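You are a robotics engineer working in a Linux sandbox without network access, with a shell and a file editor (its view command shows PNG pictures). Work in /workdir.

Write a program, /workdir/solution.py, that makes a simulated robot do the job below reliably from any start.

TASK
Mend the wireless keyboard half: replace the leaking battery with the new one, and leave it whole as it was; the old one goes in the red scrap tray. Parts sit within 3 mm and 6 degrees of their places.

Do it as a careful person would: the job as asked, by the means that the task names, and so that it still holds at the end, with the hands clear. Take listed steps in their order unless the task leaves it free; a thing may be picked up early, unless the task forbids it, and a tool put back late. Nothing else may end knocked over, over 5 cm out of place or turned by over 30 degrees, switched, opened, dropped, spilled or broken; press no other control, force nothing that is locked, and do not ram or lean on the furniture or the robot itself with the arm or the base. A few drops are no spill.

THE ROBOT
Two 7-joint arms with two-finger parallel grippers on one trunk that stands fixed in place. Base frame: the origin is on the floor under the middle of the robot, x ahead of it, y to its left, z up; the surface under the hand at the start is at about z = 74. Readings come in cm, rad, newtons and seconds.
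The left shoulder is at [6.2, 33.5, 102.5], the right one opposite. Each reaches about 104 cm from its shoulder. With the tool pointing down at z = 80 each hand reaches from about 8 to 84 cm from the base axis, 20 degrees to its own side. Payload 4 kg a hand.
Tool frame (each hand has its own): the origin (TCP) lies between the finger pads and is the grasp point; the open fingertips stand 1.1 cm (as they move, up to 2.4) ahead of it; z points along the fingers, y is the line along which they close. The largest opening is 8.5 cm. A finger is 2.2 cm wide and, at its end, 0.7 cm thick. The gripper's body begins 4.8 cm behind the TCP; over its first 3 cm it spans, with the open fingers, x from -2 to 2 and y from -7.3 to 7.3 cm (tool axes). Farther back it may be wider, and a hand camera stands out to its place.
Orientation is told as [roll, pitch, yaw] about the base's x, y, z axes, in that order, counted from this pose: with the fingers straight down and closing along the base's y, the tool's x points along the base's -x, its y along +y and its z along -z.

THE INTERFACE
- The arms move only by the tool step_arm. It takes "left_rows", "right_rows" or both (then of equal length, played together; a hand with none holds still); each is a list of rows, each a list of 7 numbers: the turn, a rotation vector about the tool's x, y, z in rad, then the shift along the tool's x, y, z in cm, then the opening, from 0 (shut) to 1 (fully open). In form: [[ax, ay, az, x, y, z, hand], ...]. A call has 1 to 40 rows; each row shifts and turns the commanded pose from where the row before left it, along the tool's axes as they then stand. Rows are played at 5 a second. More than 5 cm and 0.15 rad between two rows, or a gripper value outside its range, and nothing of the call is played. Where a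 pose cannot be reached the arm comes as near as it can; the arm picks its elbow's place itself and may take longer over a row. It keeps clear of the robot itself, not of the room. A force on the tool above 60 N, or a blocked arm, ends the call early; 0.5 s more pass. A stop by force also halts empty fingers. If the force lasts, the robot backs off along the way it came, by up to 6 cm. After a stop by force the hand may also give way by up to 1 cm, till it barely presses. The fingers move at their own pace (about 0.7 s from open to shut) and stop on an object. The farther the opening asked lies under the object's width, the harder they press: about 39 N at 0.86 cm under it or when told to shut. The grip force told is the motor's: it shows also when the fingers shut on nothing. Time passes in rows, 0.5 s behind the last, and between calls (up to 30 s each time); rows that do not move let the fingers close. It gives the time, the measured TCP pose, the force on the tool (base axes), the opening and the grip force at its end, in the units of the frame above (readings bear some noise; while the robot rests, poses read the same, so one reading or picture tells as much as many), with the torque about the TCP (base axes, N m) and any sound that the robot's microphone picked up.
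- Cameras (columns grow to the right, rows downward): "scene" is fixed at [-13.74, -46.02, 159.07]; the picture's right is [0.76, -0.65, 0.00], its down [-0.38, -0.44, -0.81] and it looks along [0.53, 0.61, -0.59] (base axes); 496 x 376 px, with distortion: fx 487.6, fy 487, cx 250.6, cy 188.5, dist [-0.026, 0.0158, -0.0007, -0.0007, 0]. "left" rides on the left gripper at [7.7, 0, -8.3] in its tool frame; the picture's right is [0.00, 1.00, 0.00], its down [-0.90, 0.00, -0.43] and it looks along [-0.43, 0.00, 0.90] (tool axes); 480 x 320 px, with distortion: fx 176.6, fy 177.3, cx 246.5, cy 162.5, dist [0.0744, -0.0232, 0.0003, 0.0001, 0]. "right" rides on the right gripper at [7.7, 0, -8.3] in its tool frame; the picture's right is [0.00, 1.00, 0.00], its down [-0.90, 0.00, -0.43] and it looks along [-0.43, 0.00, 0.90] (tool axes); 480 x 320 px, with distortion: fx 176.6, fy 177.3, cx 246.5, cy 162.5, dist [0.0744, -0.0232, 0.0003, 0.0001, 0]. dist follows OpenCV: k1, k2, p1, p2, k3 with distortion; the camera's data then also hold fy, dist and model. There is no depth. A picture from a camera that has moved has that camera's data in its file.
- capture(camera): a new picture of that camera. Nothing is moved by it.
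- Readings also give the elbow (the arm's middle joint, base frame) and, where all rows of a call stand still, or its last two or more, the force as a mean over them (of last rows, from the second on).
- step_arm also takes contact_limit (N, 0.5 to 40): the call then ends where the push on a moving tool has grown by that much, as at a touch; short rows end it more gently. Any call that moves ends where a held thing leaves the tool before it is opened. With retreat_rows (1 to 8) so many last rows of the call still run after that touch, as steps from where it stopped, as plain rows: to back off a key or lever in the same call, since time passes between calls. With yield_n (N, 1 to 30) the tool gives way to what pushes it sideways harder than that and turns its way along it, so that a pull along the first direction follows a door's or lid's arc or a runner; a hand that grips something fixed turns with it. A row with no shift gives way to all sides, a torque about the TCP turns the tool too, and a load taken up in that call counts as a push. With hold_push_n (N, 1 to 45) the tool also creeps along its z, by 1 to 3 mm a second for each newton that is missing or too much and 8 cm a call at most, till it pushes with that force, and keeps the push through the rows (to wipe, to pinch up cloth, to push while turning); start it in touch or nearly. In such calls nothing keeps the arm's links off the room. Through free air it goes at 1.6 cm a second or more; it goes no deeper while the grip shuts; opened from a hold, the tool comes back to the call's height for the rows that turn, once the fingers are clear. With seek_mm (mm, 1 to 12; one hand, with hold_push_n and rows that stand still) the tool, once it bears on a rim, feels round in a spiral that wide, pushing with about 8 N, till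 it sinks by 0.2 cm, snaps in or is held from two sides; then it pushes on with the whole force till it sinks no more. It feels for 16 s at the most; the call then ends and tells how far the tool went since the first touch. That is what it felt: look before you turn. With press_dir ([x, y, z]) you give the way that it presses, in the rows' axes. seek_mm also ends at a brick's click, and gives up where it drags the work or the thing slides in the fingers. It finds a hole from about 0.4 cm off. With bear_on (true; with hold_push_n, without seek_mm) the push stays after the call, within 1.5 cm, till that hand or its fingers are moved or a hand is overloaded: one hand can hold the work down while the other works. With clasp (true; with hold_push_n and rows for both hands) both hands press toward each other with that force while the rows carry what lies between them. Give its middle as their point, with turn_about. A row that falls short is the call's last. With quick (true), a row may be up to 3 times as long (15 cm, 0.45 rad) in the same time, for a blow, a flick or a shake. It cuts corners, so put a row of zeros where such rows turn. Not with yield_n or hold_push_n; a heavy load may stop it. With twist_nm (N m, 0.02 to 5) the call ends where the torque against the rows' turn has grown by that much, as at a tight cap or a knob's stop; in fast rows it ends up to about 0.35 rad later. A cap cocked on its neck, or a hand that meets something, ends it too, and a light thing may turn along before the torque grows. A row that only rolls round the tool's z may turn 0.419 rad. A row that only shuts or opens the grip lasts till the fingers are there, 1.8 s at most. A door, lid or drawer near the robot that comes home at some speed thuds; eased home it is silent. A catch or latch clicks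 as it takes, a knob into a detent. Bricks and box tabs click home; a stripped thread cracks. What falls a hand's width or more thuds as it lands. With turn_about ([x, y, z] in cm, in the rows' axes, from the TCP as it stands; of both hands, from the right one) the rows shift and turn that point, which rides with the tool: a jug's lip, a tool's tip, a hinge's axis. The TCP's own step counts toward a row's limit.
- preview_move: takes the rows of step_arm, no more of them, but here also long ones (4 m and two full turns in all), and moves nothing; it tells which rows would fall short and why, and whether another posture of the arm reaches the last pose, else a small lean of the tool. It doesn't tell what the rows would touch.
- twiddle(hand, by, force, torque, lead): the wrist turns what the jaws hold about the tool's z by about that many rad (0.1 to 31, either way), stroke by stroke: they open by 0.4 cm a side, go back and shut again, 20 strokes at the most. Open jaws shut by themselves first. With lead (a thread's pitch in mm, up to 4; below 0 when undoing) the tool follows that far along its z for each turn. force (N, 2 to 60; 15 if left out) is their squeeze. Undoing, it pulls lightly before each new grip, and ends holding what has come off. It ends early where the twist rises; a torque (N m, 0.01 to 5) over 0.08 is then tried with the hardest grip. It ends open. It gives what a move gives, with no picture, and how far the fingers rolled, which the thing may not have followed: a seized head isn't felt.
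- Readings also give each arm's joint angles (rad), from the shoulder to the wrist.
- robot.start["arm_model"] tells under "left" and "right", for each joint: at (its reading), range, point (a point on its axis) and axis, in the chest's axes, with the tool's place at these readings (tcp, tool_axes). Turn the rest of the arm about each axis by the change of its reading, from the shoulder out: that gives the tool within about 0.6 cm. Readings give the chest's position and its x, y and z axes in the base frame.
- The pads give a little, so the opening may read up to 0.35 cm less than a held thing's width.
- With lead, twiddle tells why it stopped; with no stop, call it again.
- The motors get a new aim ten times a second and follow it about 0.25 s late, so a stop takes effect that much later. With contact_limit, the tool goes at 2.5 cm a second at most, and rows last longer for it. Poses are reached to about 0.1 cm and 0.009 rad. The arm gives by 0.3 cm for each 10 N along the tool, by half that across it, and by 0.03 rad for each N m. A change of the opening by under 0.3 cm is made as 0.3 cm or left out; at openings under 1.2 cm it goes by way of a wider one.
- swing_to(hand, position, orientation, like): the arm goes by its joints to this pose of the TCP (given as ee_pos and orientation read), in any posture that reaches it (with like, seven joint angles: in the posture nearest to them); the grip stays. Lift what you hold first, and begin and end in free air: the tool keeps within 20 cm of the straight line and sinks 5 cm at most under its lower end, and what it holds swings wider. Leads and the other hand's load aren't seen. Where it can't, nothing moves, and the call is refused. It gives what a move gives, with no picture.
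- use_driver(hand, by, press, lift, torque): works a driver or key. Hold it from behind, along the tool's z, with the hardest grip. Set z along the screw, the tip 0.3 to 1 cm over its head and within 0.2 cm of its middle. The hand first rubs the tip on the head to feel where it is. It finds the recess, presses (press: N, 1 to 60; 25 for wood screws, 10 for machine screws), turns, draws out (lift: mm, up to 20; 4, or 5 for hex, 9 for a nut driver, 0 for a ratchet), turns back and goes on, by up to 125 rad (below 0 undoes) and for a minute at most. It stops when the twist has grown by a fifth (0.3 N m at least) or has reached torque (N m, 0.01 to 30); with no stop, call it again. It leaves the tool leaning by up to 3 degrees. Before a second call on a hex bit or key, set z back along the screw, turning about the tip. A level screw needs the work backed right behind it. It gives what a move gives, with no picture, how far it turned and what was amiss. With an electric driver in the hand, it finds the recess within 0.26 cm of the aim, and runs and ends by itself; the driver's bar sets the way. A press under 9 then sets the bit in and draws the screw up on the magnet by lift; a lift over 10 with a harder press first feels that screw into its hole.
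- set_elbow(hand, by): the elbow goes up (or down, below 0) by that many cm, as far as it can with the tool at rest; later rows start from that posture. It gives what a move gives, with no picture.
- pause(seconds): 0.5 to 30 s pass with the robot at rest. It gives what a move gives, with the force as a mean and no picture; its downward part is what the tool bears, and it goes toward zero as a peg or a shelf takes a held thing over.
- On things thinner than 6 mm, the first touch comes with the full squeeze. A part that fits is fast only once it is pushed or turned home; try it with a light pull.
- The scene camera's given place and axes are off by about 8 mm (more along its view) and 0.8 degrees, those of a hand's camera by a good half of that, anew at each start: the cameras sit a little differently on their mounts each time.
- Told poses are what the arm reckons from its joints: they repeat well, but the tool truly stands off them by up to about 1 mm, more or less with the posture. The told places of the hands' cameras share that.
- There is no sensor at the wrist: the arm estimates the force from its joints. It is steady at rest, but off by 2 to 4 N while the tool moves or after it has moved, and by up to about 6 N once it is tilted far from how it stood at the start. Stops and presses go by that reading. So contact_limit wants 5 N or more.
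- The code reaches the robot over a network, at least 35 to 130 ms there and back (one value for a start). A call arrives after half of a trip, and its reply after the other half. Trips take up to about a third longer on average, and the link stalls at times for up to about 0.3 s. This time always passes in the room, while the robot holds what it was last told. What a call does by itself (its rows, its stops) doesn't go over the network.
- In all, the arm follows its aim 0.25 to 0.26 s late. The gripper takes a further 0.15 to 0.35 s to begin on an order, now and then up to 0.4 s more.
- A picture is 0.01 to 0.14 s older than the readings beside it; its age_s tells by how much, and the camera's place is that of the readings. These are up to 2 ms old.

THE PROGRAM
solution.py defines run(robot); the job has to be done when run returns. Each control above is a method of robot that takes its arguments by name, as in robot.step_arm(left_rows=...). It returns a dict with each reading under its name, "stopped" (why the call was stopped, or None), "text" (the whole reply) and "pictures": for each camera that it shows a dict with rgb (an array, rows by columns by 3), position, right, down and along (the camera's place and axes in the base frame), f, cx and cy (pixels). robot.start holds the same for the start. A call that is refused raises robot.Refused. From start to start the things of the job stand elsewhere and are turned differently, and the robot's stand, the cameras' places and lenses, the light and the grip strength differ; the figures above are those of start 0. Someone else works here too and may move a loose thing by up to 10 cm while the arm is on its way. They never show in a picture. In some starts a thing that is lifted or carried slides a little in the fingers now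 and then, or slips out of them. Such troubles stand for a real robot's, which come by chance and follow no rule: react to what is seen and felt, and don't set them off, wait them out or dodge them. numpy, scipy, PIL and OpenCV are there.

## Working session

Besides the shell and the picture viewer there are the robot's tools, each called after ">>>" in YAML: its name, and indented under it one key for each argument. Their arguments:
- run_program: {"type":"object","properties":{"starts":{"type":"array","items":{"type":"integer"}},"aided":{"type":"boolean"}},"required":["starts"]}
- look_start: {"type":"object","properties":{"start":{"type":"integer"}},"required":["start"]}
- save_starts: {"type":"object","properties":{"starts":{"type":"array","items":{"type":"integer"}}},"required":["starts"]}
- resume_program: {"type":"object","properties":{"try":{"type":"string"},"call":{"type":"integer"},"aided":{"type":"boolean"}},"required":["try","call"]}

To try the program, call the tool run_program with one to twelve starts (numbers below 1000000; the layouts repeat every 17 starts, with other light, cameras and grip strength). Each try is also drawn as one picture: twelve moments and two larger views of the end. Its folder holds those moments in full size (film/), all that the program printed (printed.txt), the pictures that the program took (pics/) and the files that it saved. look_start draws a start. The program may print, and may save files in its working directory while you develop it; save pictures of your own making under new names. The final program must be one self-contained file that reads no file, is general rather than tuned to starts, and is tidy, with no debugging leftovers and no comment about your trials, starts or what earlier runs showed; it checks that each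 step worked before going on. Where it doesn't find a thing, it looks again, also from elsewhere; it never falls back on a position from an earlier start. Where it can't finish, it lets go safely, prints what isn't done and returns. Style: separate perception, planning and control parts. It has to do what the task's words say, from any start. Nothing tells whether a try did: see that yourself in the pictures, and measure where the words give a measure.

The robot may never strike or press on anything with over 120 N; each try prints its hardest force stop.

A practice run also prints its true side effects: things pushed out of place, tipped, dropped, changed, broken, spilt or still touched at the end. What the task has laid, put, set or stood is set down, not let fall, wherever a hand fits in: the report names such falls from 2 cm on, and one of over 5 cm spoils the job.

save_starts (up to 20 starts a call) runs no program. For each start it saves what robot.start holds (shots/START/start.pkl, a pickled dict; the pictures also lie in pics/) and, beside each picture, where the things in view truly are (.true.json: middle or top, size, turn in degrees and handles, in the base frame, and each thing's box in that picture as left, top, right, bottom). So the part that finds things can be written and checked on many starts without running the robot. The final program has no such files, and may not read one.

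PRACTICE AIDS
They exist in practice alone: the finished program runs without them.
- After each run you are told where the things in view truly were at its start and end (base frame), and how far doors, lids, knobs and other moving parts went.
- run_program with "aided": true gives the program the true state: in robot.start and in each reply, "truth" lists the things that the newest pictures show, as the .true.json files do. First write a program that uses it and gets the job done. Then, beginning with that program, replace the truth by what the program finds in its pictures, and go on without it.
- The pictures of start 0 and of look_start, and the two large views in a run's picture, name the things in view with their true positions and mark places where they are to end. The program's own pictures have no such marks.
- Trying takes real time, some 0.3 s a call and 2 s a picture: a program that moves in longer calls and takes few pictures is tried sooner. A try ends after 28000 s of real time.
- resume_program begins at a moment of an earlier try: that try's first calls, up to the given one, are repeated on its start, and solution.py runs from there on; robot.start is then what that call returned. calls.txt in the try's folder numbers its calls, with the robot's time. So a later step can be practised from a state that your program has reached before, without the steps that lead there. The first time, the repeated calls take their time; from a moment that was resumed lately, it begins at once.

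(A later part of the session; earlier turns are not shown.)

```bash
cd /workdir && cp -r dev/src dev/bak/src_036 && cat dev/build.sh && wc -l dev/src/*.py && cat dev/src/10_geometry.py dev/src/20_shapes.py
```

```text
#!/bin/bash
cd /workdir; cat dev/src/*.py > solution.py; [ "$1" = final ] || cat dev/wrap.py $2 >> solution.py; python3 -c "import ast;ast.parse(open('solution.py').read())"; wc -l solution.py
  148 dev/src/10_geometry.py
  189 dev/src/20_shapes.py
  584 dev/src/30_perception.py
  434 dev/src/40_planning.py
  147 dev/src/50_control.py
  357 dev/src/60_job.py
 1859 total
"""Replace the leaking battery of a wireless keyboard half.

One arm does the job under its own hand camera: guard off, controller board off,
old battery into the scrap tray, new battery in, board and guard back till they click.

Parts of this file: geometry, shapes, perception, planning, control, the job.
Lengths are in cm, angles in rad, and a pose is a 4 x 4 matrix.
"""
import contextlib
import functools
import itertools
from dataclasses import dataclass
from typing import NamedTuple

import cv2
import numpy as np
from numpy.linalg import inv, norm
from scipy.optimize import differential_evolution, least_squares
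from scipy.spatial.distance import cdist
from scipy.spatial.transform import Rotation


class Setback(Exception):
    """A step went wrong in a way that another attempt may mend."""


class Barred(Setback):
    """The arm cannot make a move."""


class Dropped(Setback):
    """The held part left the fingers."""


class Unfinished(Exception):
    """The job cannot be carried on."""


# =============================================================================
# Geometry
# =============================================================================

UP = np.array([0.0, 0.0, 1.0])
FINGERS_DOWN = np.diag([-1.0, 1.0, -1.0, 1.0])


def pose(position=(0, 0, 0), turn=(0, 0, 0)):
    """A pose from a position and a rotation vector, or a stack from stacks of them."""
    position, turn = np.broadcast_arrays(position, turn)
    result = np.zeros(position.shape[:-1] + (4, 4))
    result[..., :3, :3] = Rotation.from_rotvec(np.array(turn, float)).as_matrix()
    result[..., :3, 3] = position
    result[..., 3, 3] = 1
    return result


def yawed(angle):
    return pose(turn=(0, 0, angle))


def raised(place, by):
    return pose((0, 0, by)) @ place


def apply(place, points):
    return np.asarray(points) @ place[:3, :3].T + place[:3, 3]


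def tilt(place):
    return np.arccos(np.clip(place[2, 2], -1, 1))


def offset(origin, place):
    """Shift and rotation vector of one pose in the axes of another, as six numbers."""
    relative = inv(origin) @ place
    return np.r_[relative[:3, 3], Rotation.from_matrix(relative[:3, :3]).as_rotvec()]


def near(first, second, distance, angle):
    apart = offset(first, second)
    return norm(apart[:3]) < distance and norm(apart[3:]) < angle


def wrapped(angle):
    return (angle + np.pi) % (2 * np.pi) - np.pi


def lean_and_yaw(place):
    """Split an orientation into a yaw followed by a lean about a level axis."""
    axis = np.cross(UP, place[:3, 2])
    lean = axis * np.arctan2(norm(axis), place[2, 2]) / max(norm(axis), 1e-9)
    upright = pose(turn=-lean) @ place
    return lean, np.arctan2(upright[1, 0], upright[0, 0])


def block(x0, x1, y0, y1, z0, z1):
    """A box as its lowest and its highest corner."""
    return np.sort([[x0, y0, z0], [x1, y1, z1]], axis=0).astype(np.float32)


def block_points(box, spacing):
    """A grid of points through a box, corners included."""
    axes = [np.linspace(low, high, 2 + int((high - low) / spacing)) for low, high in box.T]
    return np.stack(np.meshgrid(*axes), axis=-1).reshape(-1, 3)


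def block_frame(box, spacing):
    """Points along the twelve edges of a box."""
    points = block_points(box, spacing)
    return points[np.isclose(points[:, None], box).sum(axis=(1, 2)) >= 2]


def block_distance(box, points):
    """Distance of points from a box, below zero inside it."""
    beyond = np.maximum(box[0] - points, points - box[1])
    return norm(np.maximum(beyond, 0), axis=-1) + np.minimum(beyond.max(axis=-1), 0)


class Solid(NamedTuple):
    place: np.ndarray
    boxes: list
    colours: int = 0


def cast(boxes, places, eye, rays):
    """Where rays first meet boxes at each of many places.

    Returns the distance (inf if never), x and y there, and whether the ray comes from above.
    """
    back = inv(places).astype(np.float32)
    origin = (back[:, :3, :3] @ eye.astype(np.float32) + back[:, :3, 3])[:, :, None]
    heading = back[:, :3, :3] @ rays.T.astype(np.float32)
    slowness = 1 / np.where(heading == 0, np.float32(1e-9), heading)
    distance = np.full((len(places), len(rays)), np.inf, np.float32)
    for low, high in boxes:
        first, second = (low[:, None] - origin) * slowness, (high[:, None] - origin) * slowness
        enter, leave = np.minimum(first, second).max(axis=1), np.maximum(first, second).min(axis=1)
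        distance = np.where((0 < enter) & (enter < leave) & (enter < distance), enter, distance)
    met = origin[:, :2] + heading[:, :2] * np.minimum(distance, 1e3)[:, None]
    return distance, met[:, 0], met[:, 1], heading[:, 2] < 0


def first_hit(eye, rays, solids):
    """How far each ray gets among solids, and the colours of what it meets."""
    distances = [np.full(len(rays), 1e3)] + [cast(solid.boxes, solid.place[None], eye, rays)[0][0] for solid in solids]
    return np.min(distances, axis=0), np.array([0] + [solid.colours for solid in solids])[np.argmin(distances, axis=0)]


# =============================================================================
# Shapes: what the things and the hand look like
# =============================================================================
# A thing's origin is the middle of its foot. Its y points to the battery's red
# end, the board's chip and the keyboard's red mark.

MAT, ORANGE, RED, BLUE, PURPLE, GREEN, YELLOW, LIGHT, DARK = (1 << bit for bit in range(9))
ANY_COLOUR = -1

# Kinds of edge: a colour step, a thin stripe, and steps that count only on a side
# that is turned away from the camera or toward it.
STEP, STRIPE, FAR, NEAR = range(4)

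# Weights of red, green and blue that make a feature brighter than what lies round it.
PALE, BLACK = (1, 0, 0), (-0.6, -0.3, -0.1)
ORANGE_TINT, RED_TINT, BLUE_TINT, PURPLE_TINT = (1, -0.3, -0.7), (1, -0.7, -0.3), (-0.3, -0.7, 1), (0.4, -1, 0.6)


class Patch(NamedTuple):
    """An area of a thing as seen from above; later patches cover earlier ones."""
    area: tuple
    colours: int
    tolerated: int
    least_share: float
    weight: float = 1.0


@dataclass(frozen=True, eq=False)
class Shape:
    name: str
    size: tuple
    boxes: list
    patches: list            # the body first
    cues: tuple              # numbers of the patches at whose colours a search for it begins
    edges: np.ndarray        # rows of point, outward direction, tint and kind
    seat: float = 0.0        # height of its foot when it sits in the keyboard
    grip: float = 0.0        # height of the fingertips over its foot when it is held
    symmetry: int = 1
    clicks: bool = False
    on_edge: float = np.pi / 2   # its tilt when it is stood on a side

    def corners(self, place):
        x, y, z = self.size
        return apply(place, block_points(block(-x / 2, x / 2, -y / 2, y / 2, 0, z), np.inf))

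    def turned(self, turn):
        """The change of pose that turns it about its middle."""
        middle = self.size[2] / 2 * UP
        return pose(middle, turn) @ pose(-middle)


def outline(x0, x1, y0, y1, z, tint, kind=STEP, sides="WESN", spacing=0.2, trim=0.2):
    """Edge samples along the sides of a rectangle (W, E at x0, x1; S, N at y0, y1)."""
    def along(low, high):
        count = max(1, round((high - low - 2 * trim) / spacing))
        return low + trim + (np.arange(count) + 0.5) / count * (high - low - 2 * trim)

    samples = {"W": [(x0, y, z, -1, 0) for y in along(y0, y1)],
               "E": [(x1, y, z, 1, 0) for y in along(y0, y1)],
               "S": [(x, y0, z, 0, -1) for x in along(x0, x1)],
               "N": [(x, y1, z, 0, 1) for x in along(x0, x1)]}
    return [(*sample, 0, *tint, kind) for side in sides for sample in samples[side]]


def stripe(half_length, y, z, tint):
    """Edge samples of a thin stripe across a thing, and of its two ends."""
    return (outline(-half_length, half_length, y, y, z, tint, STRIPE, "N")
            + outline(-half_length, half_length, y, y, z, tint, STEP, "WE"))


def dot(x, y, z, radius, tint):
    ways = [(np.cos(angle), np.sin(angle)) for angle in np.arange(10) * np.pi / 5]
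    return [(x + radius * dx, y + radius * dy, z, dx, dy, 0, *tint, STEP) for dx, dy in ways]


def battery_edges(tint):
    return np.vstack([outline(-1.5, 1.5, 1.3, 2.2, 1.1, RED_TINT),
                      outline(-1.5, 1.5, -2.2, 1.3, 1.1, tint, FAR, "WES"),
                      outline(-1.5, 1.5, -2.2, 1.3, 1.1, PALE, NEAR, "WES"),
                      outline(-1.5, 1.5, -2.2, 2.2, 0.12, tint, NEAR, spacing=0.6)])


SEAT_X = 5.6
SLOT_PITCH = 0.7
TRAY_FLOOR = 0.4
TRAY_HALF_WIDTH = 4.1

KEYBOARD = Shape(
    "keyboard", (17.6, 10.4, 3.1),
    boxes=[block(-8.8, 8.8, -5.2, 5.2, 0, 1.7), block(-8, 1.35, -2.4, 4.2, 1.7, 3.1),
           block(-4.2, 1.35, -4.3, -2.4, 1.7, 3.1),
           block(4.25, 6.95, -3.3, -2.7, 1.7, 3), block(4.25, 6.95, 2.7, 3.3, 1.7, 3)],
    patches=[Patch((-9, 9, -6, 6), LIGHT, DARK | GREEN | YELLOW | ORANGE, 0.45),
             Patch((-4.3, 1.4, -4.4, -2.3), GREEN, LIGHT | DARK | MAT, 0.05, 2),
             Patch((3.7, 7.5, -3.5, 3.5), DARK | ORANGE | PURPLE | BLUE | RED | YELLOW, LIGHT, 0.2, 2)],
    cues=(1, 0),
    edges=np.vstack([outline(-8.81, 8.81, -5.21, 5.21, 1.7, PALE, spacing=0.4, trim=0.9)]
                    + [dot(x, y, 1.71, 0.2, BLACK) for x in (-8.3, 8.3) for y in (-4.7, 4.7)]))

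GUARD = Shape(
    "guard", (4.6, 7.8, 2.8),
    boxes=[block(-2.3, 2.3, -3.9, 3.9, 0, 2.8)],
    patches=[Patch((-3, 3, -4, 4), ORANGE, RED, 0.7)],
    cues=(0,),
    edges=np.vstack([outline(-2.27, 2.27, -3.88, 3.88, 2.8, ORANGE_TINT, FAR, spacing=0.3, trim=0.5),
                     outline(-2.27, 2.27, -3.88, 3.88, 0.1, ORANGE_TINT, NEAR, spacing=0.6, trim=0.5)]
                    + [stripe(1.4, SLOT_PITCH * slot, 2.83, BLACK) for slot in range(-3, 4)]),
    seat=1.7, grip=0.95, symmetry=2, clicks=True)

BOARD = Shape(
    "controller board", (3.0, 6.6, 1.35),
    boxes=[block(-1.5, 1.5, -3.3, 3.3, 0.74, 0.9), block(-1.4, 1.4, -2.2, 0.8, 0.9, 1.35),
           block(-0.7, 0.7, 1.1, 2.5, 0.9, 1.07)],
    patches=[Patch((-2, 2, -4, 4), PURPLE | BLUE, LIGHT | DARK | YELLOW, 0.0, 2),
             Patch((-2, 2, -4, 0), PURPLE, LIGHT | BLUE, 0.25, 3),
             Patch((-2, 2, 0, 4), PURPLE, LIGHT | BLUE | DARK, 0.15, 3),
             Patch((-2, 2, -2.21, 0.81), DARK, LIGHT | PURPLE, 0.0),
             Patch((-0.71, 0.71, 1.09, 2.51), LIGHT | DARK, 0, 0.4, 2)],
    cues=(2, 1),
    edges=np.vstack([outline(-1.5, 1.5, -3.29, -2.2, 0.9, PURPLE_TINT, STEP, "WES"),
                     outline(-1.5, 1.5, 0.8, 3.29, 0.9, PURPLE_TINT, STEP, "WEN"),
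                     outline(-0.7, 0.7, 1.15, 2.5, 1.1, PALE, spacing=0.15),
                     stripe(1.0, -2.9, 0.92, PALE), stripe(1.0, 2.9, 0.92, PALE)]),
    seat=2.6, grip=0.33, clicks=True, on_edge=1.34)

RED_BAND = Patch((-1.49, 1.49, 1.3, 2.19), RED, PURPLE | DARK | LIGHT, 0.3, 2)

NEW_BATTERY = Shape(
    "new battery", (3.0, 4.4, 1.1),
    boxes=[block(-1.5, 1.5, -2.2, 2.2, 0, 1.1)],
    patches=[Patch((-2, 2, -3, 3), BLUE, LIGHT, 0.35), RED_BAND,
             Patch((-0.9, 1.1, -0.5, 0.5), BLUE | LIGHT | DARK, 0, 0.7)],
    cues=(0, 1),
    edges=battery_edges(BLUE_TINT),
    seat=1.7, grip=0.38)

OLD_BATTERY = Shape(
    "leaking battery", (3.0, 4.4, 1.1),
    boxes=NEW_BATTERY.boxes,
    patches=[Patch((-2, 2, -3, 3), LIGHT | DARK | ORANGE | YELLOW, 0, 0.4), RED_BAND,
             Patch((-1.3, 1.3, -2.1, 0.3), ORANGE | YELLOW, LIGHT | DARK, 0.08, 2)],
    cues=(2, 1),
    edges=battery_edges(RED_TINT),
    seat=1.7, grip=0.38)

TRAY = Shape(
    "scrap tray", (9.0, 9.0, 2.4),
    boxes=[block(-4.5, 4.5, -4.5, 4.5, 0, TRAY_FLOOR)]
    + [block(side * TRAY_HALF_WIDTH, side * 4.5, -4.5, 4.5, 0, 2.4) for side in (-1, 1)]
    + [block(-4.5, 4.5, side * TRAY_HALF_WIDTH, side * 4.5, 0, 2.4) for side in (-1, 1)],
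    patches=[Patch((-5, 5, -5, 5), RED, DARK | LIGHT, 0.55)],
    cues=(0,),
    edges=np.vstack([outline(-4.5, 4.5, -4.5, 4.5, z, RED_TINT, kind, spacing=0.5, trim=1.0)
                     for z, kind in ((2.4, FAR), (0.1, NEAR))]),
    symmetry=4)

PARTS = (GUARD, BOARD, OLD_BATTERY, NEW_BATTERY)

FULL_OPENING = 8.5
PAD_HALF_WIDTH = 1.1


def fingertip(width):
    """How far the fingertips stand ahead of the TCP at this opening."""
    return np.sqrt(5.75 ** 2 - (width / 2 - 0.55) ** 2) - 3.3


def finger_boxes(width):
    """Fingertips, pads and linkage in the tool's axes."""
    tip, inner, pad = fingertip(width), width / 2, PAD_HALF_WIDTH
    return [box for side in (-1, 1) for box in (
        block(-pad, pad, side * inner, side * (inner + 0.7), tip - 0.6, tip),
        block(-pad, pad, side * inner, side * (inner + 1.4), tip - 3.75, tip - 0.6),
        block(-0.8, 0.8, side * inner, side * (inner + 2.2), tip - 3.75, tip - 2.4),
        block(-2, 2, side * (inner - 0.3), side * (inner + 3.2), -4.8, tip - 3.6),
        block(-2, 2, side * inner, side * (6.2 + 0.15 * width), -9, -3),
        block(-3.7, 3.7, 0, side * 3.7, -9, -6))]


@functools.lru_cache(maxsize=64)
def hand_points(width, spacing):
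    """Points through fingers, hand camera, the housings behind it and the wrist, in the tool's axes."""
    wrist = [block(0, 9.8, -1.4, 1.4, -11.4, -7.8), block(0, 8.1, -4.5, 4.5, -17, -13.5),
             block(-5.4, 0, -1.7, 1.7, -12, -8.5), block(-3.5, 3.5, -3.5, 3.5, -26, -9),
             block(-5.5, 5.5, -5.5, 5.5, -35, -24)]
    return np.vstack([block_points(box, spacing) for box in finger_boxes(width)]
                     + [block_points(box, 3 * spacing) for box in wrist])
```

```bash
cd /workdir && cat dev/src/30_perception.py
```

```text
# =============================================================================
# Perception
# =============================================================================

TOLD_LEVEL = 74.0        # the table's height as the robot's description gives it
LEAFLET_SLOPE = 0.72     # the leaflets lean back by this much for each cm of height
CELL_WIDTH = 52.0        # from the wall to the yellow line
LEAST_SUPPORT = 0.17     # share of its edges that a thing has to show where it is not expected
LEAST_DIP = 0.3          # a line of sight that falls less than this is too flat to search along
TUMBLE_REACH = 11.0      # how far round a point a tumbled part is sought
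LEAST_EVIDENCE = 0.3     # colour score that a tumbled part has to reach for each pixel
FOREIGN_HEIGHT = 3.5     # of the things beyond the yellow line
RANGE_ERROR = 0.15       # of a part's distance from the hand camera

# Colour, lowest and highest hue, least saturation.
HUES = ((RED, 335, 370, 0.28), (ORANGE, 10, 38, 0.25), (YELLOW, 38, 75, 0.25), (GREEN, 95, 158, 0.1),
        (MAT, 158, 205, 0.15), (BLUE, 208, 245, 0.28), (PURPLE, 248, 310, 0.2))

# For each kind of edge, its filter across the edge, in half pixels from the inside out.
SHARP = (0, 0, 0, 0, 0.4, 0.6, 0, -0.6, -0.4, 0, 0, 0, 0)
EDGE_FILTERS = np.array([SHARP, (0, 0, 0, -0.5, 0, 0.25, 0.5, 0.25, 0, -0.5, 0, 0, 0), SHARP, SHARP])

# How far a pose may be off: shifts along and turns about the thing's own axes.
LYING = np.array([1, 1, 1e-3, 1e-4, 1e-4, 0.3])
STANDING = np.array([1, 1, 0.7, 0.012, 0.012, 0.2])
KEELED = np.array([1, 1, 0.3, 1e-4, 0.02, 0.1])
HELD = np.array([1, 1, 0.5, 0.03, 0.03, 0.05])


def white_balance(rgb):
    """Gains that make the palest fifth of a picture grey."""
    pixels = cv2.blur(rgb, (5, 5)).reshape(-1, 3).astype(float)
    pixels = pixels[pixels.max(axis=1) < 245]
    paleness = pixels.min(axis=1)
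    white = np.median(pixels[paleness >= np.percentile(paleness, 80)], axis=0)
    return (white.mean() / white).astype(np.float32)


class Picture:
    """One picture with its camera's geometry and a colour class for each pixel."""

    def __init__(self, data, gains, mount=np.eye(4), hand=None):
        self.told = pose(data["position"])
        self.told[:3, :3] = Rotation.from_matrix(np.transpose([data["right"], data["down"], data["along"]])).as_matrix()
        self.mount = mount   # the camera's true pose in the axes of its told one
        self.hand = [] if hand is None else [hand]
        self.lens = np.array([[data["f"], 0, data["cx"]], [0, data.get("fy", data["f"]), data["cy"]], [0, 0, 1]])
        self.distortion = np.array(data.get("dist", np.zeros(5)), float)
        rgb = cv2.GaussianBlur(np.float32(data["rgb"]), (0, 0), 0.6) * gains
        self.rgb = rgb / np.float32(np.percentile(rgb.max(axis=2), 70))
        hue, saturation, value = cv2.split(cv2.cvtColor(self.rgb, cv2.COLOR_RGB2HSV))
        self.colours = np.where(value < 0.55, DARK, LIGHT)
        for colour, low, high, least in HUES:
            self.colours[((hue - low) % 360 < high - low) & (saturation > least) & (saturation * value > 0.08)] = colour
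        self.extent = np.array(value.shape[::-1])

    @property
    def camera(self):
        return self.told @ self.mount

    @property
    def eye(self):
        return self.camera[:3, 3]

    def project(self, points):
        local = apply(inv(self.camera), points)
        x, y = np.moveaxis(local[..., :2] / np.maximum(local[..., 2:], 1e-2), -1, 0)
        k1, k2, p1, p2, k3 = self.distortion
        r2 = np.minimum(x * x + y * y, 3.5)
        radial = 1 + r2 * (k1 + r2 * (k2 + r2 * k3)) + np.clip(2 * p1 * y + 2 * p2 * x, -0.1, 0.1)
        return np.stack([x * radial + p2 * r2, y * radial + p1 * r2], axis=-1) @ self.lens[:2, :2] + self.lens[:2, 2]

    def rays(self, pixels):
        flat = cv2.undistortPoints(np.array(pixels, float).reshape(-1, 1, 2), self.lens, self.distortion)[:, 0]
        rays = np.c_[flat, np.ones(len(flat))] @ self.camera[:3, :3].T
        return rays / norm(rays, axis=1, keepdims=True)

    def shows(self, pixels, border=0):
        return ((pixels >= border) & (pixels <= self.extent - 1 - border)).all(axis=-1)

    def colours_at(self, pixels):
        """The colour class of each pixel, 0 outside the picture."""
        column, row = np.moveaxis(np.clip(np.rint(pixels), 0, self.extent - 1).astype(int), -1, 0)
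        return self.colours[row, column] * self.shows(pixels)


class Bench:
    """The mat with the wall at its left end and the leaflets leaning at its back.

    Its frame lies in the front corner at the wall: x runs to the back, y into the wall.
    """
    PITCH = 0.4

    def __init__(self, pictures, level):
        self.level = level
        self.grid = np.stack(np.meshgrid(np.arange(5, 125, self.PITCH), np.arange(-95, 95, self.PITCH), [level],
                                         indexing="ij"), axis=-1)[:, :, 0]
        self.seen = np.zeros(self.grid.shape[:2], int)
        for picture in pictures:
            self.add(picture)
        mat = self.grid[self.seen & MAT > 0]
        if len(mat) * self.PITCH ** 2 < 400:
            raise Setback("the mat is not in view")
        turn = yawed(max(np.radians(np.arange(-75, 75, 0.5)), key=lambda angle: self._straightness(mat, angle)))
        local = apply(inv(turn), mat)
        self.frame = turn @ pose((np.percentile(local[:, 0], 0.2), np.percentile(local[:, 1], 99.8), level))
        local = apply(inv(self.frame), mat)
        lanes = [local[abs(local[:, 1] + share * CELL_WIDTH) < 0.5, 0] for share in np.linspace(0.25, 0.8, 29)]
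        self.depth = np.percentile([lane.max(initial=0) for lane in lanes], 65)
        if self.depth < KEYBOARD.size[0]:
            raise Setback("too little of the mat is in view")

    @staticmethod
    def _straightness(mat, angle):
        """How much of the mat lines the front and the left edge if the bench is turned so."""
        x, y, _ = apply(yawed(-angle), mat).T
        front, left = np.percentile(x, 0.1), np.percentile(y, 99.9)
        return (front > 12) * (np.sum(x < front + 1.5) + np.sum(y > left - 1.5))

    def add(self, picture):
        """Note where this picture shows the mat or the yellow line on it."""
        colours = picture.colours_at(picture.project(self.grid)) & (MAT | YELLOW)
        self.seen |= colours * cv2.morphologyEx(np.uint8(colours > 0), cv2.MORPH_OPEN, np.ones((3, 3)))

    @property
    def bare(self):
        return cv2.morphologyEx(np.uint8(self.seen > 0), cv2.MORPH_CLOSE, np.ones((3, 3))) > 0

    def cells(self, points):
        """Indices into the grid of the cells under these points."""
        cell = np.rint((points[..., :2] - self.grid[0, 0, :2]) / self.PITCH).astype(int)
        return tuple(np.moveaxis(np.clip(cell, 0, np.array(self.seen.shape) - 1), -1, 0))

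    def beyond_line(self, points):
        return apply(inv(self.frame), points)[..., 1] < -CELL_WIDTH - 3

    def foreign(self, points):
        """Whether points lie over something beyond the yellow line."""
        return self.beyond_line(points) & ~self.bare[self.cells(points)]

    def plain(self, points):
        """Whether points lie on this job's part of the mat, where it has been seen bare."""
        return ~self.beyond_line(points) & self.bare[self.cells(points)] & (self.room(points) > 2)

    def holds(self, points):
        """Whether points lie over the mat and in front of wall and leaflets, give or take a camera's error."""
        x, y, _ = np.moveaxis(apply(inv(self.frame), points), -1, 0)
        return np.all((x > -4) & (y > -CELL_WIDTH - 25) & (self.room(points) > -2))

    def room(self, points):
        """Distance of points from the wall and the leaflets."""
        x, y, z = np.moveaxis(apply(inv(self.frame), points), -1, 0)
        return np.minimum(-y, (self.depth + LEAFLET_SLOPE * z - x) / np.hypot(1, LEAFLET_SLOPE))

    def over(self, along, height):
        """A point over the middle line of the mat; along is 0 at the wall, 1 at the yellow line."""
        return apply(self.frame, (self.depth / 2, -along * CELL_WIDTH, height))


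def evolve(score, vary, places, scales):
    """Evolve poses toward the best score; vary changes poses by six random numbers each."""
    random = np.random.default_rng(0)
    for scale in scales:
        best = places[np.argsort(-score(places), kind="stable")[:8]]
        parents = np.repeat(best, 10, axis=0)
        places = np.concatenate([best, vary(parents, scale * random.normal(size=(len(parents), 6)))])
    return places[np.argmax(score(places))]


class Window:
    """A grid of pixels round a point, against which poses of a shape are scored by colour.

    Colours that the solids account for hardly count; given the bench, nor do those beside the bare mat.
    """

    def __init__(self, picture, shape, centre, radius, solids, bench=None):
        self.shape, self.eye = shape, picture.eye
        rim = [(radius * np.cos(angle), radius * np.sin(angle), z)
               for angle in np.arange(12) * np.pi / 6 for z in (0, shape.size[2])]
        rim = np.clip(picture.project(centre + rim), -0.3 * picture.extent, 1.3 * picture.extent)
        axes = np.linspace(rim.min(axis=0), rim.max(axis=0), 44).T
        pixels = np.rint(np.stack(np.meshgrid(*axes), axis=-1).reshape(-1, 2))
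        self.rays = picture.rays(pixels)
        sight, background = first_hit(self.eye, self.rays, solids + picture.hand)
        if bench:
            ground = self.eye + self.rays * (self.eye[2] - bench.level) / np.maximum(-self.rays[:, 2:], 0.05)
            background = np.where(background, background, np.where(bench.plain(ground), YELLOW, ANY_COLOUR))
        self.sight = sight * picture.shows(pixels)
        colours = picture.colours_at(pixels)
        self.right = np.array([colours & patch.colours > 0 for patch in shape.patches])
        self.wrong = np.array([colours & (patch.colours | patch.tolerated) == 0 for patch in shape.patches])
        weights = np.outer([patch.weight for patch in shape.patches], np.where(colours & background, 0.05, 1))
        self.gain = np.where(self.right, weights, np.where(self.wrong, -1, -0.2))

    def _paint(self, places):
        """The patch that each pixel's ray would meet (-1 for none), and whether nothing hides it."""
        distance, x, y, from_above = cast(self.shape.boxes, places, self.eye, self.rays)
        met = np.isfinite(distance) - 1
        from_above &= np.isfinite(distance)
        for number, patch in enumerate(self.shape.patches[1:], 1):
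            x0, x1, y0, y1 = patch.area
            met[(x0 <= x) & (x <= x1) & (y0 <= y) & (y <= y1) & from_above] = number
        return met, distance < self.sight + 0.15

    def scores(self, places):
        met, visible = self._paint(places)
        return (self.gain[met, np.arange(len(self.rays))] * visible).sum(axis=1)

    def evidence(self, points):
        """How much the colour seen at each point speaks for the shape."""
        ray = np.argmax((points - self.eye) @ self.rays.T, axis=1)
        return np.maximum(self.gain.max(axis=0)[ray], 0) * (norm(points - self.eye, axis=1) < self.sight[ray])

    def area(self, place):
        met, visible = self._paint(place[None])
        return np.sum(visible & (met >= 0))

    def verdict(self, place, strict=False):
        """Whether the colours bear a pose out, or None if it is hidden.

        Glare may wash colours out, so unless the test is strict, one cue is enough.
        """
        (met,), (visible,) = self._paint(place[None])
        covered = met == np.arange(len(self.right))[:, None]
        full, shown, right, wrong = ((covered & mask).sum(axis=1)
                                     for mask in (True, visible, visible & self.right, visible & self.wrong))
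        least = np.array([patch.least_share for patch in self.shape.patches])
        if shown.sum() < max(30, (0.6 if strict else 0.4) * full.sum()):
            return None
        plain, borne_out = shown > 15, right >= least * shown
        agrees = borne_out[plain].all() if strict else True
        return bool(agrees and (plain & borne_out)[list(self.shape.cues)].any() and wrong.sum() < 0.22 * shown.sum())

    def climb(self, places, freedom, scales):
        """Evolve poses toward the best score. Height varies along the line of sight."""
        def vary(parents, change):
            change = change * np.where(freedom > 0.025, freedom, 0)
            children = parents @ pose(change[:, :3] * (1, 1, 0), change[:, 3:] * (2, 2, 1))
            sight = self.eye - children[:, :3, 3]
            children[:, :3, 3] += sight / sight[:, 2:] * change[:, 2:3]
            return children[abs(children[:, 2, 3] - places[0, 2, 3]) < 2.3 * freedom[2] + 0.1]

        return evolve(self.scores, vary, places, scales)


def match_edges(picture, edges, place, radius):
    """Seek each edge sample along its normal: the pixels found, the normals and their trust."""
    points, outward = apply(place, edges[:, :3]), edges[:, 3:6] @ place[:3, :3].T
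    pixels = picture.project(points)
    along = picture.project(points + 0.05 * np.cross(place[:3, 2], outward)) - pixels
    along /= norm(along, axis=1, keepdims=True) + 1e-12
    normal = np.c_[-along[:, 1], along[:, 0]]
    steps = np.arange(-radius - 3.5, radius + 3.6, 0.5)
    profile = 0
    for aside in (-0.8, 0, 0.8):
        probes = np.float32((pixels + aside * along)[:, None] + steps[:, None] * normal[:, None])
        colours = cv2.remap(picture.rgb, probes, None, cv2.INTER_CUBIC, borderMode=cv2.BORDER_REPLICATE)
        profile = profile + (colours * edges[:, None, 6:9]).sum(axis=2) / 3
    windows = np.lib.stride_tricks.sliding_window_view(profile, EDGE_FILTERS.shape[1], axis=1)
    response = np.einsum("nsk,nk->ns", windows, EDGE_FILTERS[edges[:, 9].astype(int)])
    before, at, after, steps = response[:, :-2], response[:, 1:-1], response[:, 2:], steps[7:-7]
    merit = at * (at >= before) * (at >= after) * np.exp(-(steps / radius) ** 2)
    best = np.arange(len(edges)), merit.argmax(axis=1)
    bend = np.minimum(before[best] - 2 * at[best] + after[best], -1e-9)
    shift = steps[best[1]] + np.clip(0.25 * (before[best] - after[best]) / bend, -0.25, 0.25)
    return pixels + shift[:, None] * normal, normal, (merit[best] > 0.015) * np.minimum(at[best] / 0.12, 1)


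def visible_edges(picture, shape, place, solids):
    """The edge samples of a thing that a picture shows plainly."""
    points = apply(place, shape.edges[:, :3] + (0, 0, 0.06))
    outward = shape.edges[:, 3:6] @ place[:3, :3].T
    sight = points - picture.eye
    usable = shape.edges[:, 9] != np.where((sight * outward).sum(axis=1) > 0, NEAR, FAR)
    usable &= picture.shows(picture.project(points), border=5)
    solids = solids + picture.hand + [Solid(place, shape.boxes)]
    for side in (-0.15 * (shape.edges[:, 9:] != NEAR), 0.15):
        rays = sight + side * outward
        length = norm(rays, axis=1)
        usable &= first_hit(picture.eye, rays / length[:, None], solids)[0] > length - 0.15
< truncated lines 281-305 >
...hange[:3], change[3:])
    return place, weight[:-6].sum()


def follow(picture, shape, expected, freedom, solids, strict=False):
    """Fit a thing near where it is expected: its pose, and the support for that (0 if hidden or refuted)."""
    window = Window(picture, shape, expected[:3, 3], norm(shape.size[:2]) / 2 + 0.8, solids)
    if window.verdict(expected) is None:
        return expected, 0
    rough = window.climb(expected[None], freedom, (0.5, 0.35, 0.25, 0.15, 0.1, 0.06))
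    starts = [rough, expected] + [rough @ pose((0, slot * SLOT_PITCH, 0)) for slot in (-1, 1) if shape is GUARD]
    fits = [fit_edges(picture, shape, start, expected, freedom, solids) for start in starts]
    fits = [(place, support) for place, support in fits if window.verdict(place, strict)]
    return max(fits, key=lambda fit: fit[1] * max(window.scores(fit[0][None])[0], 1), default=(expected, 0))


def keeled_over(picture, board, solids):
    """The board's pose if it has tipped off its pins onto a long edge, else None."""
    fits = [follow(picture, BOARD, raised(board, 0.3) @ BOARD.turned((0, roll, 0)), KEELED, solids) for roll in (-0.45, 0.45)]
    place, support = max(fits, key=lambda fit: fit[1])
    return place if support > 1.15 * fit_edges(picture, BOARD, board, board, LYING, solids)[1] + 5 else None


def follow_held(picture, part, expected, gripped, closing_axis, solids):
    """The pose of a part in the fingers, or None; gripped is its pose if it has not stirred in them.

    A picture tells a small part's direction far better than its distance, so the distance is
    weighed against what a grip allows: the pads centre the part, and it may sag between them.
    """
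    place, support = follow(picture, part, expected, HELD, solids)
    if not support:
        return None
    sight = part.size[2] * UP - apply(inv(place), picture.eye)
    sight /= norm(sight)
    stiffness = (RANGE_ERROR / np.array([0.05, 0.05, 0.4])) ** 2 * (np.arange(3) != closing_axis)
    return place @ pose(sight * (stiffness * offset(place, gripped)[:3] @ sight) / (stiffness @ sight ** 2 + 1))


def cue_points(picture, shape, colours, bench):
    """Points on the bench under the largest blobs of these colours that could belong to the thing."""
    found, depth = [], picture.eye[2] - bench.level
    mask = cv2.morphologyEx(np.uint8(picture.colours & colours > 0), cv2.MORPH_OPEN, np.ones((2, 2)))
    _, _, stats, centres = cv2.connectedComponentsWithStats(mask)
    for blob in np.flatnonzero(stats[1:, cv2.CC_STAT_AREA] >= 10) + 1:
        ray = picture.rays(centres[blob])[0]
        if -ray[2] < LEAST_DIP:
            continue
        distance = (depth - 0.8 * shape.size[2]) / -ray[2]
        point = picture.eye + np.r_[distance * ray[:2], -depth]
        area = stats[blob, cv2.CC_STAT_AREA] * (distance / picture.lens[0, 0]) ** 2 * (ray @ picture.camera[:3, 2]) ** 3
        if bench.holds(point) and 0.005 < area / (shape.size[0] * shape.size[1]) < 2.5:
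            found.append((area, point))
    return [point for _, point in sorted(found, key=lambda entry: -entry[0])[:5]]


def search(picture, shape, bench, freedom, solids):
    """Seek a thing anywhere on the bench: its pose, or None."""
    random = np.random.default_rng(0)
    half = np.array(shape.size) / 2
    best, best_support = None, LEAST_SUPPORT * np.sum(shape.edges[:, 9] != NEAR)
    for patch in (shape.patches[number] for number in shape.cues):
        low, high = np.clip(block(*patch.area, 0, 0), -half, half)
        for point in cue_points(picture, shape, patch.colours, bench):
            window = Window(picture, shape, point, 1.7 * norm(half[:2]), solids)
            guesses = (pose(point, random.uniform(-np.pi, np.pi, (400, 1)) * UP)
                       @ pose(-low - random.uniform(0.15, 0.85, (400, 3)) * (high - low)))
            rough = window.climb(guesses, LYING, (1, 1, 0.7, 0.7, 0.5))
            for quarter in range(4 // shape.symmetry):
                turned = window.climb((rough @ yawed(quarter * np.pi / 2))[None], freedom, (0.7, 0.5, 0.3, 0.2))
                if window.verdict(turned):
                    place, support = follow(picture, shape, turned, freedom, solids, strict=True)
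                    if support > best_support and bench.holds(apply(place, block_points(shape.boxes[0], np.inf))):
                        best, best_support = place, support
    return best


def likely_spots(pictures, part, middle, world):
    """The few points of the bench round a middle over which all pictures best agree on a part's colours."""
    points = middle + block_points(block(*[-TUMBLE_REACH, TUMBLE_REACH] * 2, 0.6, 4.2), 0.6)
    windows = [Window(picture, part, middle, TUMBLE_REACH + 2, world.solids(part), world.bench) for picture in pictures]
    votes = sum(np.sqrt(window.evidence(points)) for window in windows) ** 4
    spots = middle + block_points(block(*[-TUMBLE_REACH, TUMBLE_REACH] * 2, 0, 0), 1)
    apart = cdist(spots[:, :2], points[:, :2]) / norm(part.size)
    for _ in range(3):
        best = np.argmax(np.maximum(0.6 - apart, 0) @ votes)
        votes[apart[best] < 0.7] = 0
        yield spots[best]


def fit_tumbled(pictures, part, spot, world):
    """The pose of a part near a spot that fits the colours in all pictures best, and its score for each pixel."""
    solids = world.solids(part)
    windows = [Window(picture, part, spot + UP, norm(part.size) / 2 + 2, solids, world.bench) for picture in pictures]
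    body = np.vstack([block_frame(box, 1.5) for box in part.boxes])
    hull = np.vstack([body, part.corners(np.eye(4))])

    def places(x, face):
        """Poses from the position of the part's middle, its lean and its yaw."""
        return (pose(spot + x[:, :3], x[:, 3:] * (1, 1, 0)) @ pose(turn=x[:, 3:] * UP) @ face
                @ pose(-part.size[2] / 2 * UP))

    def score(poses):
        """Colour scores, less for poses that are high, afloat or sunk into other things."""
        gap = world.gap(np.array([apply(place, hull) for place in poses]), part)
        flaw = np.maximum(gap.min(axis=1) - 0.1, 0) + np.maximum(-gap[:, :len(body)].min(axis=1) - 0.05, 0)
        return sum(window.scores(poses) for window in windows) / (1 + flaw + 0.1 * abs(gap.mean(axis=1)))

    fits = []
    bounds = [(-2.2, 2.2), (-2.2, 2.2), (0.3, 5), (-1.8, 1.8), (-1.8, 1.8), (-1.9, 1.9)]
    for face in pose(turn=np.pi * np.eye(4, 3)):
        best = differential_evolution(lambda x, face: -score(places(x.T, face)), bounds, (face,), "randtobest1bin",
                                      maxiter=70, popsize=10, tol=0.002, recombination=0.9, seed=0, polish=False,
                                      updating="deferred", vectorized=True)
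        fits.append(places(best.x[None], face)[0])
    scores = score(np.array(fits))
    place = fits[np.argmax(scores)]
    return place, scores.max() / max(sum(window.area(place) for window in windows), 200)


def right_side_up(pictures, guard, world):
    """The guard's colours are the same from above and below. Its slots tell its top, or else how it last lay."""
    def merit(place):
        slots = max(fit_edges(picture, GUARD, place, place, HELD, world.solids(GUARD))[1] for picture in pictures)
        slots /= len(GUARD.edges)
        return 4 * (slots > 0.4) + slots + place[:3, 2] @ (world.places[GUARD][:3, 2] - 1.5 * UP)

    return max((guard, guard @ GUARD.turned((0, np.pi, 0))), key=merit)


def search_tumbled(pictures, part, middle, world):
    """Seek a part that may lie anyhow round a point in pictures from several sides: its pose, or None."""
    for spot in likely_spots(pictures, part, middle, world):
        for _ in range(2):
            place, evidence = fit_tumbled(pictures, part, spot, world)
            spot = np.r_[part.corners(place).mean(axis=0)[:2], spot[2]]
        if evidence > LEAST_EVIDENCE:
            return right_side_up(pictures, place, world) if part is GUARD else place
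    return None


def calibrate(pictures, sightings):
    """Find the camera's true mount from pictures of the keyboard and its apparent pose in each.

    Returns the mount and the keyboard's pose, which also gives the height of the table.
    """
    if len(pictures) < 4:
        raise Setback("the keyboard was seen too seldom")
    samples = []
    for picture, sighting in zip(pictures, sightings):
        guard = Solid(sighting @ pose((SEAT_X, 0, GUARD.seat)), GUARD.boxes)
        edges = visible_edges(picture, KEYBOARD, sighting, [guard])
        samples.append((edges[:, :3], *match_edges(picture, edges, sighting, 1.5)))

    def unpack(x):
        """The mount, the keyboard, and the error of the arm's told position in each picture."""
        return pose(x[:3], x[3:6]), sightings[0] @ pose(x[6:9], x[9:12]), x[12:].reshape(-1, 3)

    def pixel_misses(x):
        mount, keyboard, errors = unpack(x)
        apart = []
        for picture, error, (points, found, normal, trust) in zip(pictures, errors, samples):
            apparent = picture.camera @ inv(pose(error) @ picture.told @ mount) @ keyboard
            apart.append(trust * ((picture.project(apply(apparent, points)) - found) * normal).sum(axis=1))
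        return np.concatenate(apart)

    def misses(x, weights):
        keyboard = unpack(x)[1]
        return np.r_[weights * pixel_misses(x), x[:3] / 0.5, x[3:6] / 0.008, x[12:] / 0.04,
                     keyboard[:2, 2] / 0.003, (keyboard[2, 3] - TOLD_LEVEL) / 0.15]

    solution = np.zeros(12 + 3 * len(pictures))
    for tolerance in (np.inf, 1, 0.5, 0.4):
        solution = least_squares(misses, solution, args=(1 / np.hypot(1, pixel_misses(solution) / tolerance),)).x
    if abs(pixel_misses(solution)).mean() > 0.6 or abs(solution[12:]).max() > 0.2:
        raise Setback("the views of the keyboard do not agree")
    return unpack(solution)[:2]


class World:
    """What is known of the bench and of where the things are."""

    def __init__(self, bench):
        self.bench = bench
        self.places = {}
        self.hosts = {part: KEYBOARD for part in (GUARD, BOARD, OLD_BATTERY)}   # what a part is lodged in
        self.tumbled = set()     # parts that may lie askew or on other things

    def solids(self, *without):
        return [Solid(place, shape.boxes, shape.patches[0].colours | DARK * (shape is not TRAY))
                for shape, place in self.places.items() if shape not in without]

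    def gap(self, points, part):
        """Distance of points from the table and from all things but this part."""
        gaps = [block_distance(box, apply(inv(place), points)) for place, boxes, _ in self.solids(part) for box in boxes]
        return np.min(gaps + [points[..., 2] - self.bench.level - FOREIGN_HEIGHT * self.bench.foreign(points)], axis=0)

    def top(self, part):
        """The height of the tallest thing but this part."""
        tops = [shape.corners(place)[:, 2].max() for shape, place in self.places.items() if shape is not part]
        return max(tops + [self.bench.level + KEYBOARD.size[2]])

    def seat(self, part):
        return self.places[KEYBOARD] @ pose((SEAT_X, 0, part.seat))

    def lodgers(self, host):
        return [part for part in self.hosts if self.hosts[part] is host]

    def record(self, shape, place):
        """Note a pose (of a symmetric thing's equal ones, that nearest to its last); lodged parts go along."""
        last = self.places.get(shape, place)
        twins = [place @ yawed(2 * np.pi * turn / shape.symmetry) for turn in range(shape.symmetry)]
        place = self.places[shape] = min(twins, key=lambda twin: norm(offset(last, twin)[3:]))
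        for part in self.lodgers(shape):
            self.places[part] = self.seat(part) if shape is KEYBOARD else place @ inv(last) @ self.places[part]

    def levelled(self, place):
        return pose((*place[:2, 3], self.bench.level), lean_and_yaw(place)[1] * UP)

    def lies_in(self, part, host):
        """Whether a part lies on its seat in the keyboard, in the tray, or (with no host) on the mat."""
        place = self.places[part]
        if host is KEYBOARD:
            return near(self.seat(part), place, 0.5 if part.clicks else 0.2, 0.07)
        if host is TRAY:
            corners = part.corners(inv(self.places[TRAY]) @ place)
            return abs(corners[:, :2]).max() < TRAY_HALF_WIDTH + 0.3 and np.sort(corners[:, 2])[3] < TRAY_FLOOR + 0.8
        return place[2, 3] < self.bench.level + 0.25 and tilt(place) < 0.2

    def window(self, picture, shape, bench=None):
        return Window(picture, shape, self.places[shape][:3, 3], norm(shape.size[:2]) / 2, self.solids(shape), bench)

    def locate(self, picture, shape):
        """Find a thing in a picture, where it was or anywhere else, and note its pose.

        Of a tumbled part one picture tells only whether it is still there.
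        """
        place = self.places.get(shape)
        if shape in self.tumbled:
            window = self.window(picture, shape, self.bench)
            return window.scores(place[None])[0] > LEAST_EVIDENCE * window.area(place) - 30
        freedom = STANDING if shape is KEYBOARD else LYING
        if place is not None:
            expected = self.levelled(place) if shape is KEYBOARD else place
            fitted, support = follow(picture, shape, expected, freedom, self.solids(shape))
            place = fitted if support and near(expected, fitted, 0.7, 0.3) else None
        if place is None:
            place = search(picture, shape, self.bench, freedom, self.solids(shape, *self.lodgers(shape)))
        if place is None:
            return False
        self.record(shape, place)
        if shape is BOARD and self.lies_in(BOARD, None):
            keeled = keeled_over(picture, place, self.solids(BOARD))
            if keeled is not None:
                self.record(BOARD, keeled)
                self.tumbled.add(BOARD)
        return shape not in self.tumbled

    def locate_tumbled(self, pictures, part, middle):
        """Find a part in whatever pose round a point, and note whether it has tumbled."""
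        place = search_tumbled(pictures, part, middle, self)
        if place is not None:
            self.record(part, place)
            if self.lies_in(part, None):
                self.record(part, self.levelled(place))
                self.tumbled.discard(part)
        return place is not None

    def gone(self, picture, shape):
        """Whether a picture shows bare mat where a thing lay."""
        points = apply(self.places[shape], 0.8 * block_points(shape.boxes[0], 0.5))
        return np.mean(picture.colours_at(picture.project(points)) == MAT) > 0.3

    def review(self, picture, *without):
        """Seek again whatever this picture shows to be gone from its place."""
        self.bench.add(picture)
        for shape in [shape for shape in self.places if shape not in (*without, *self.hosts)]:
            if self.window(picture, shape).verdict(self.places[shape]) is False:
                self.locate(picture, shape)
```

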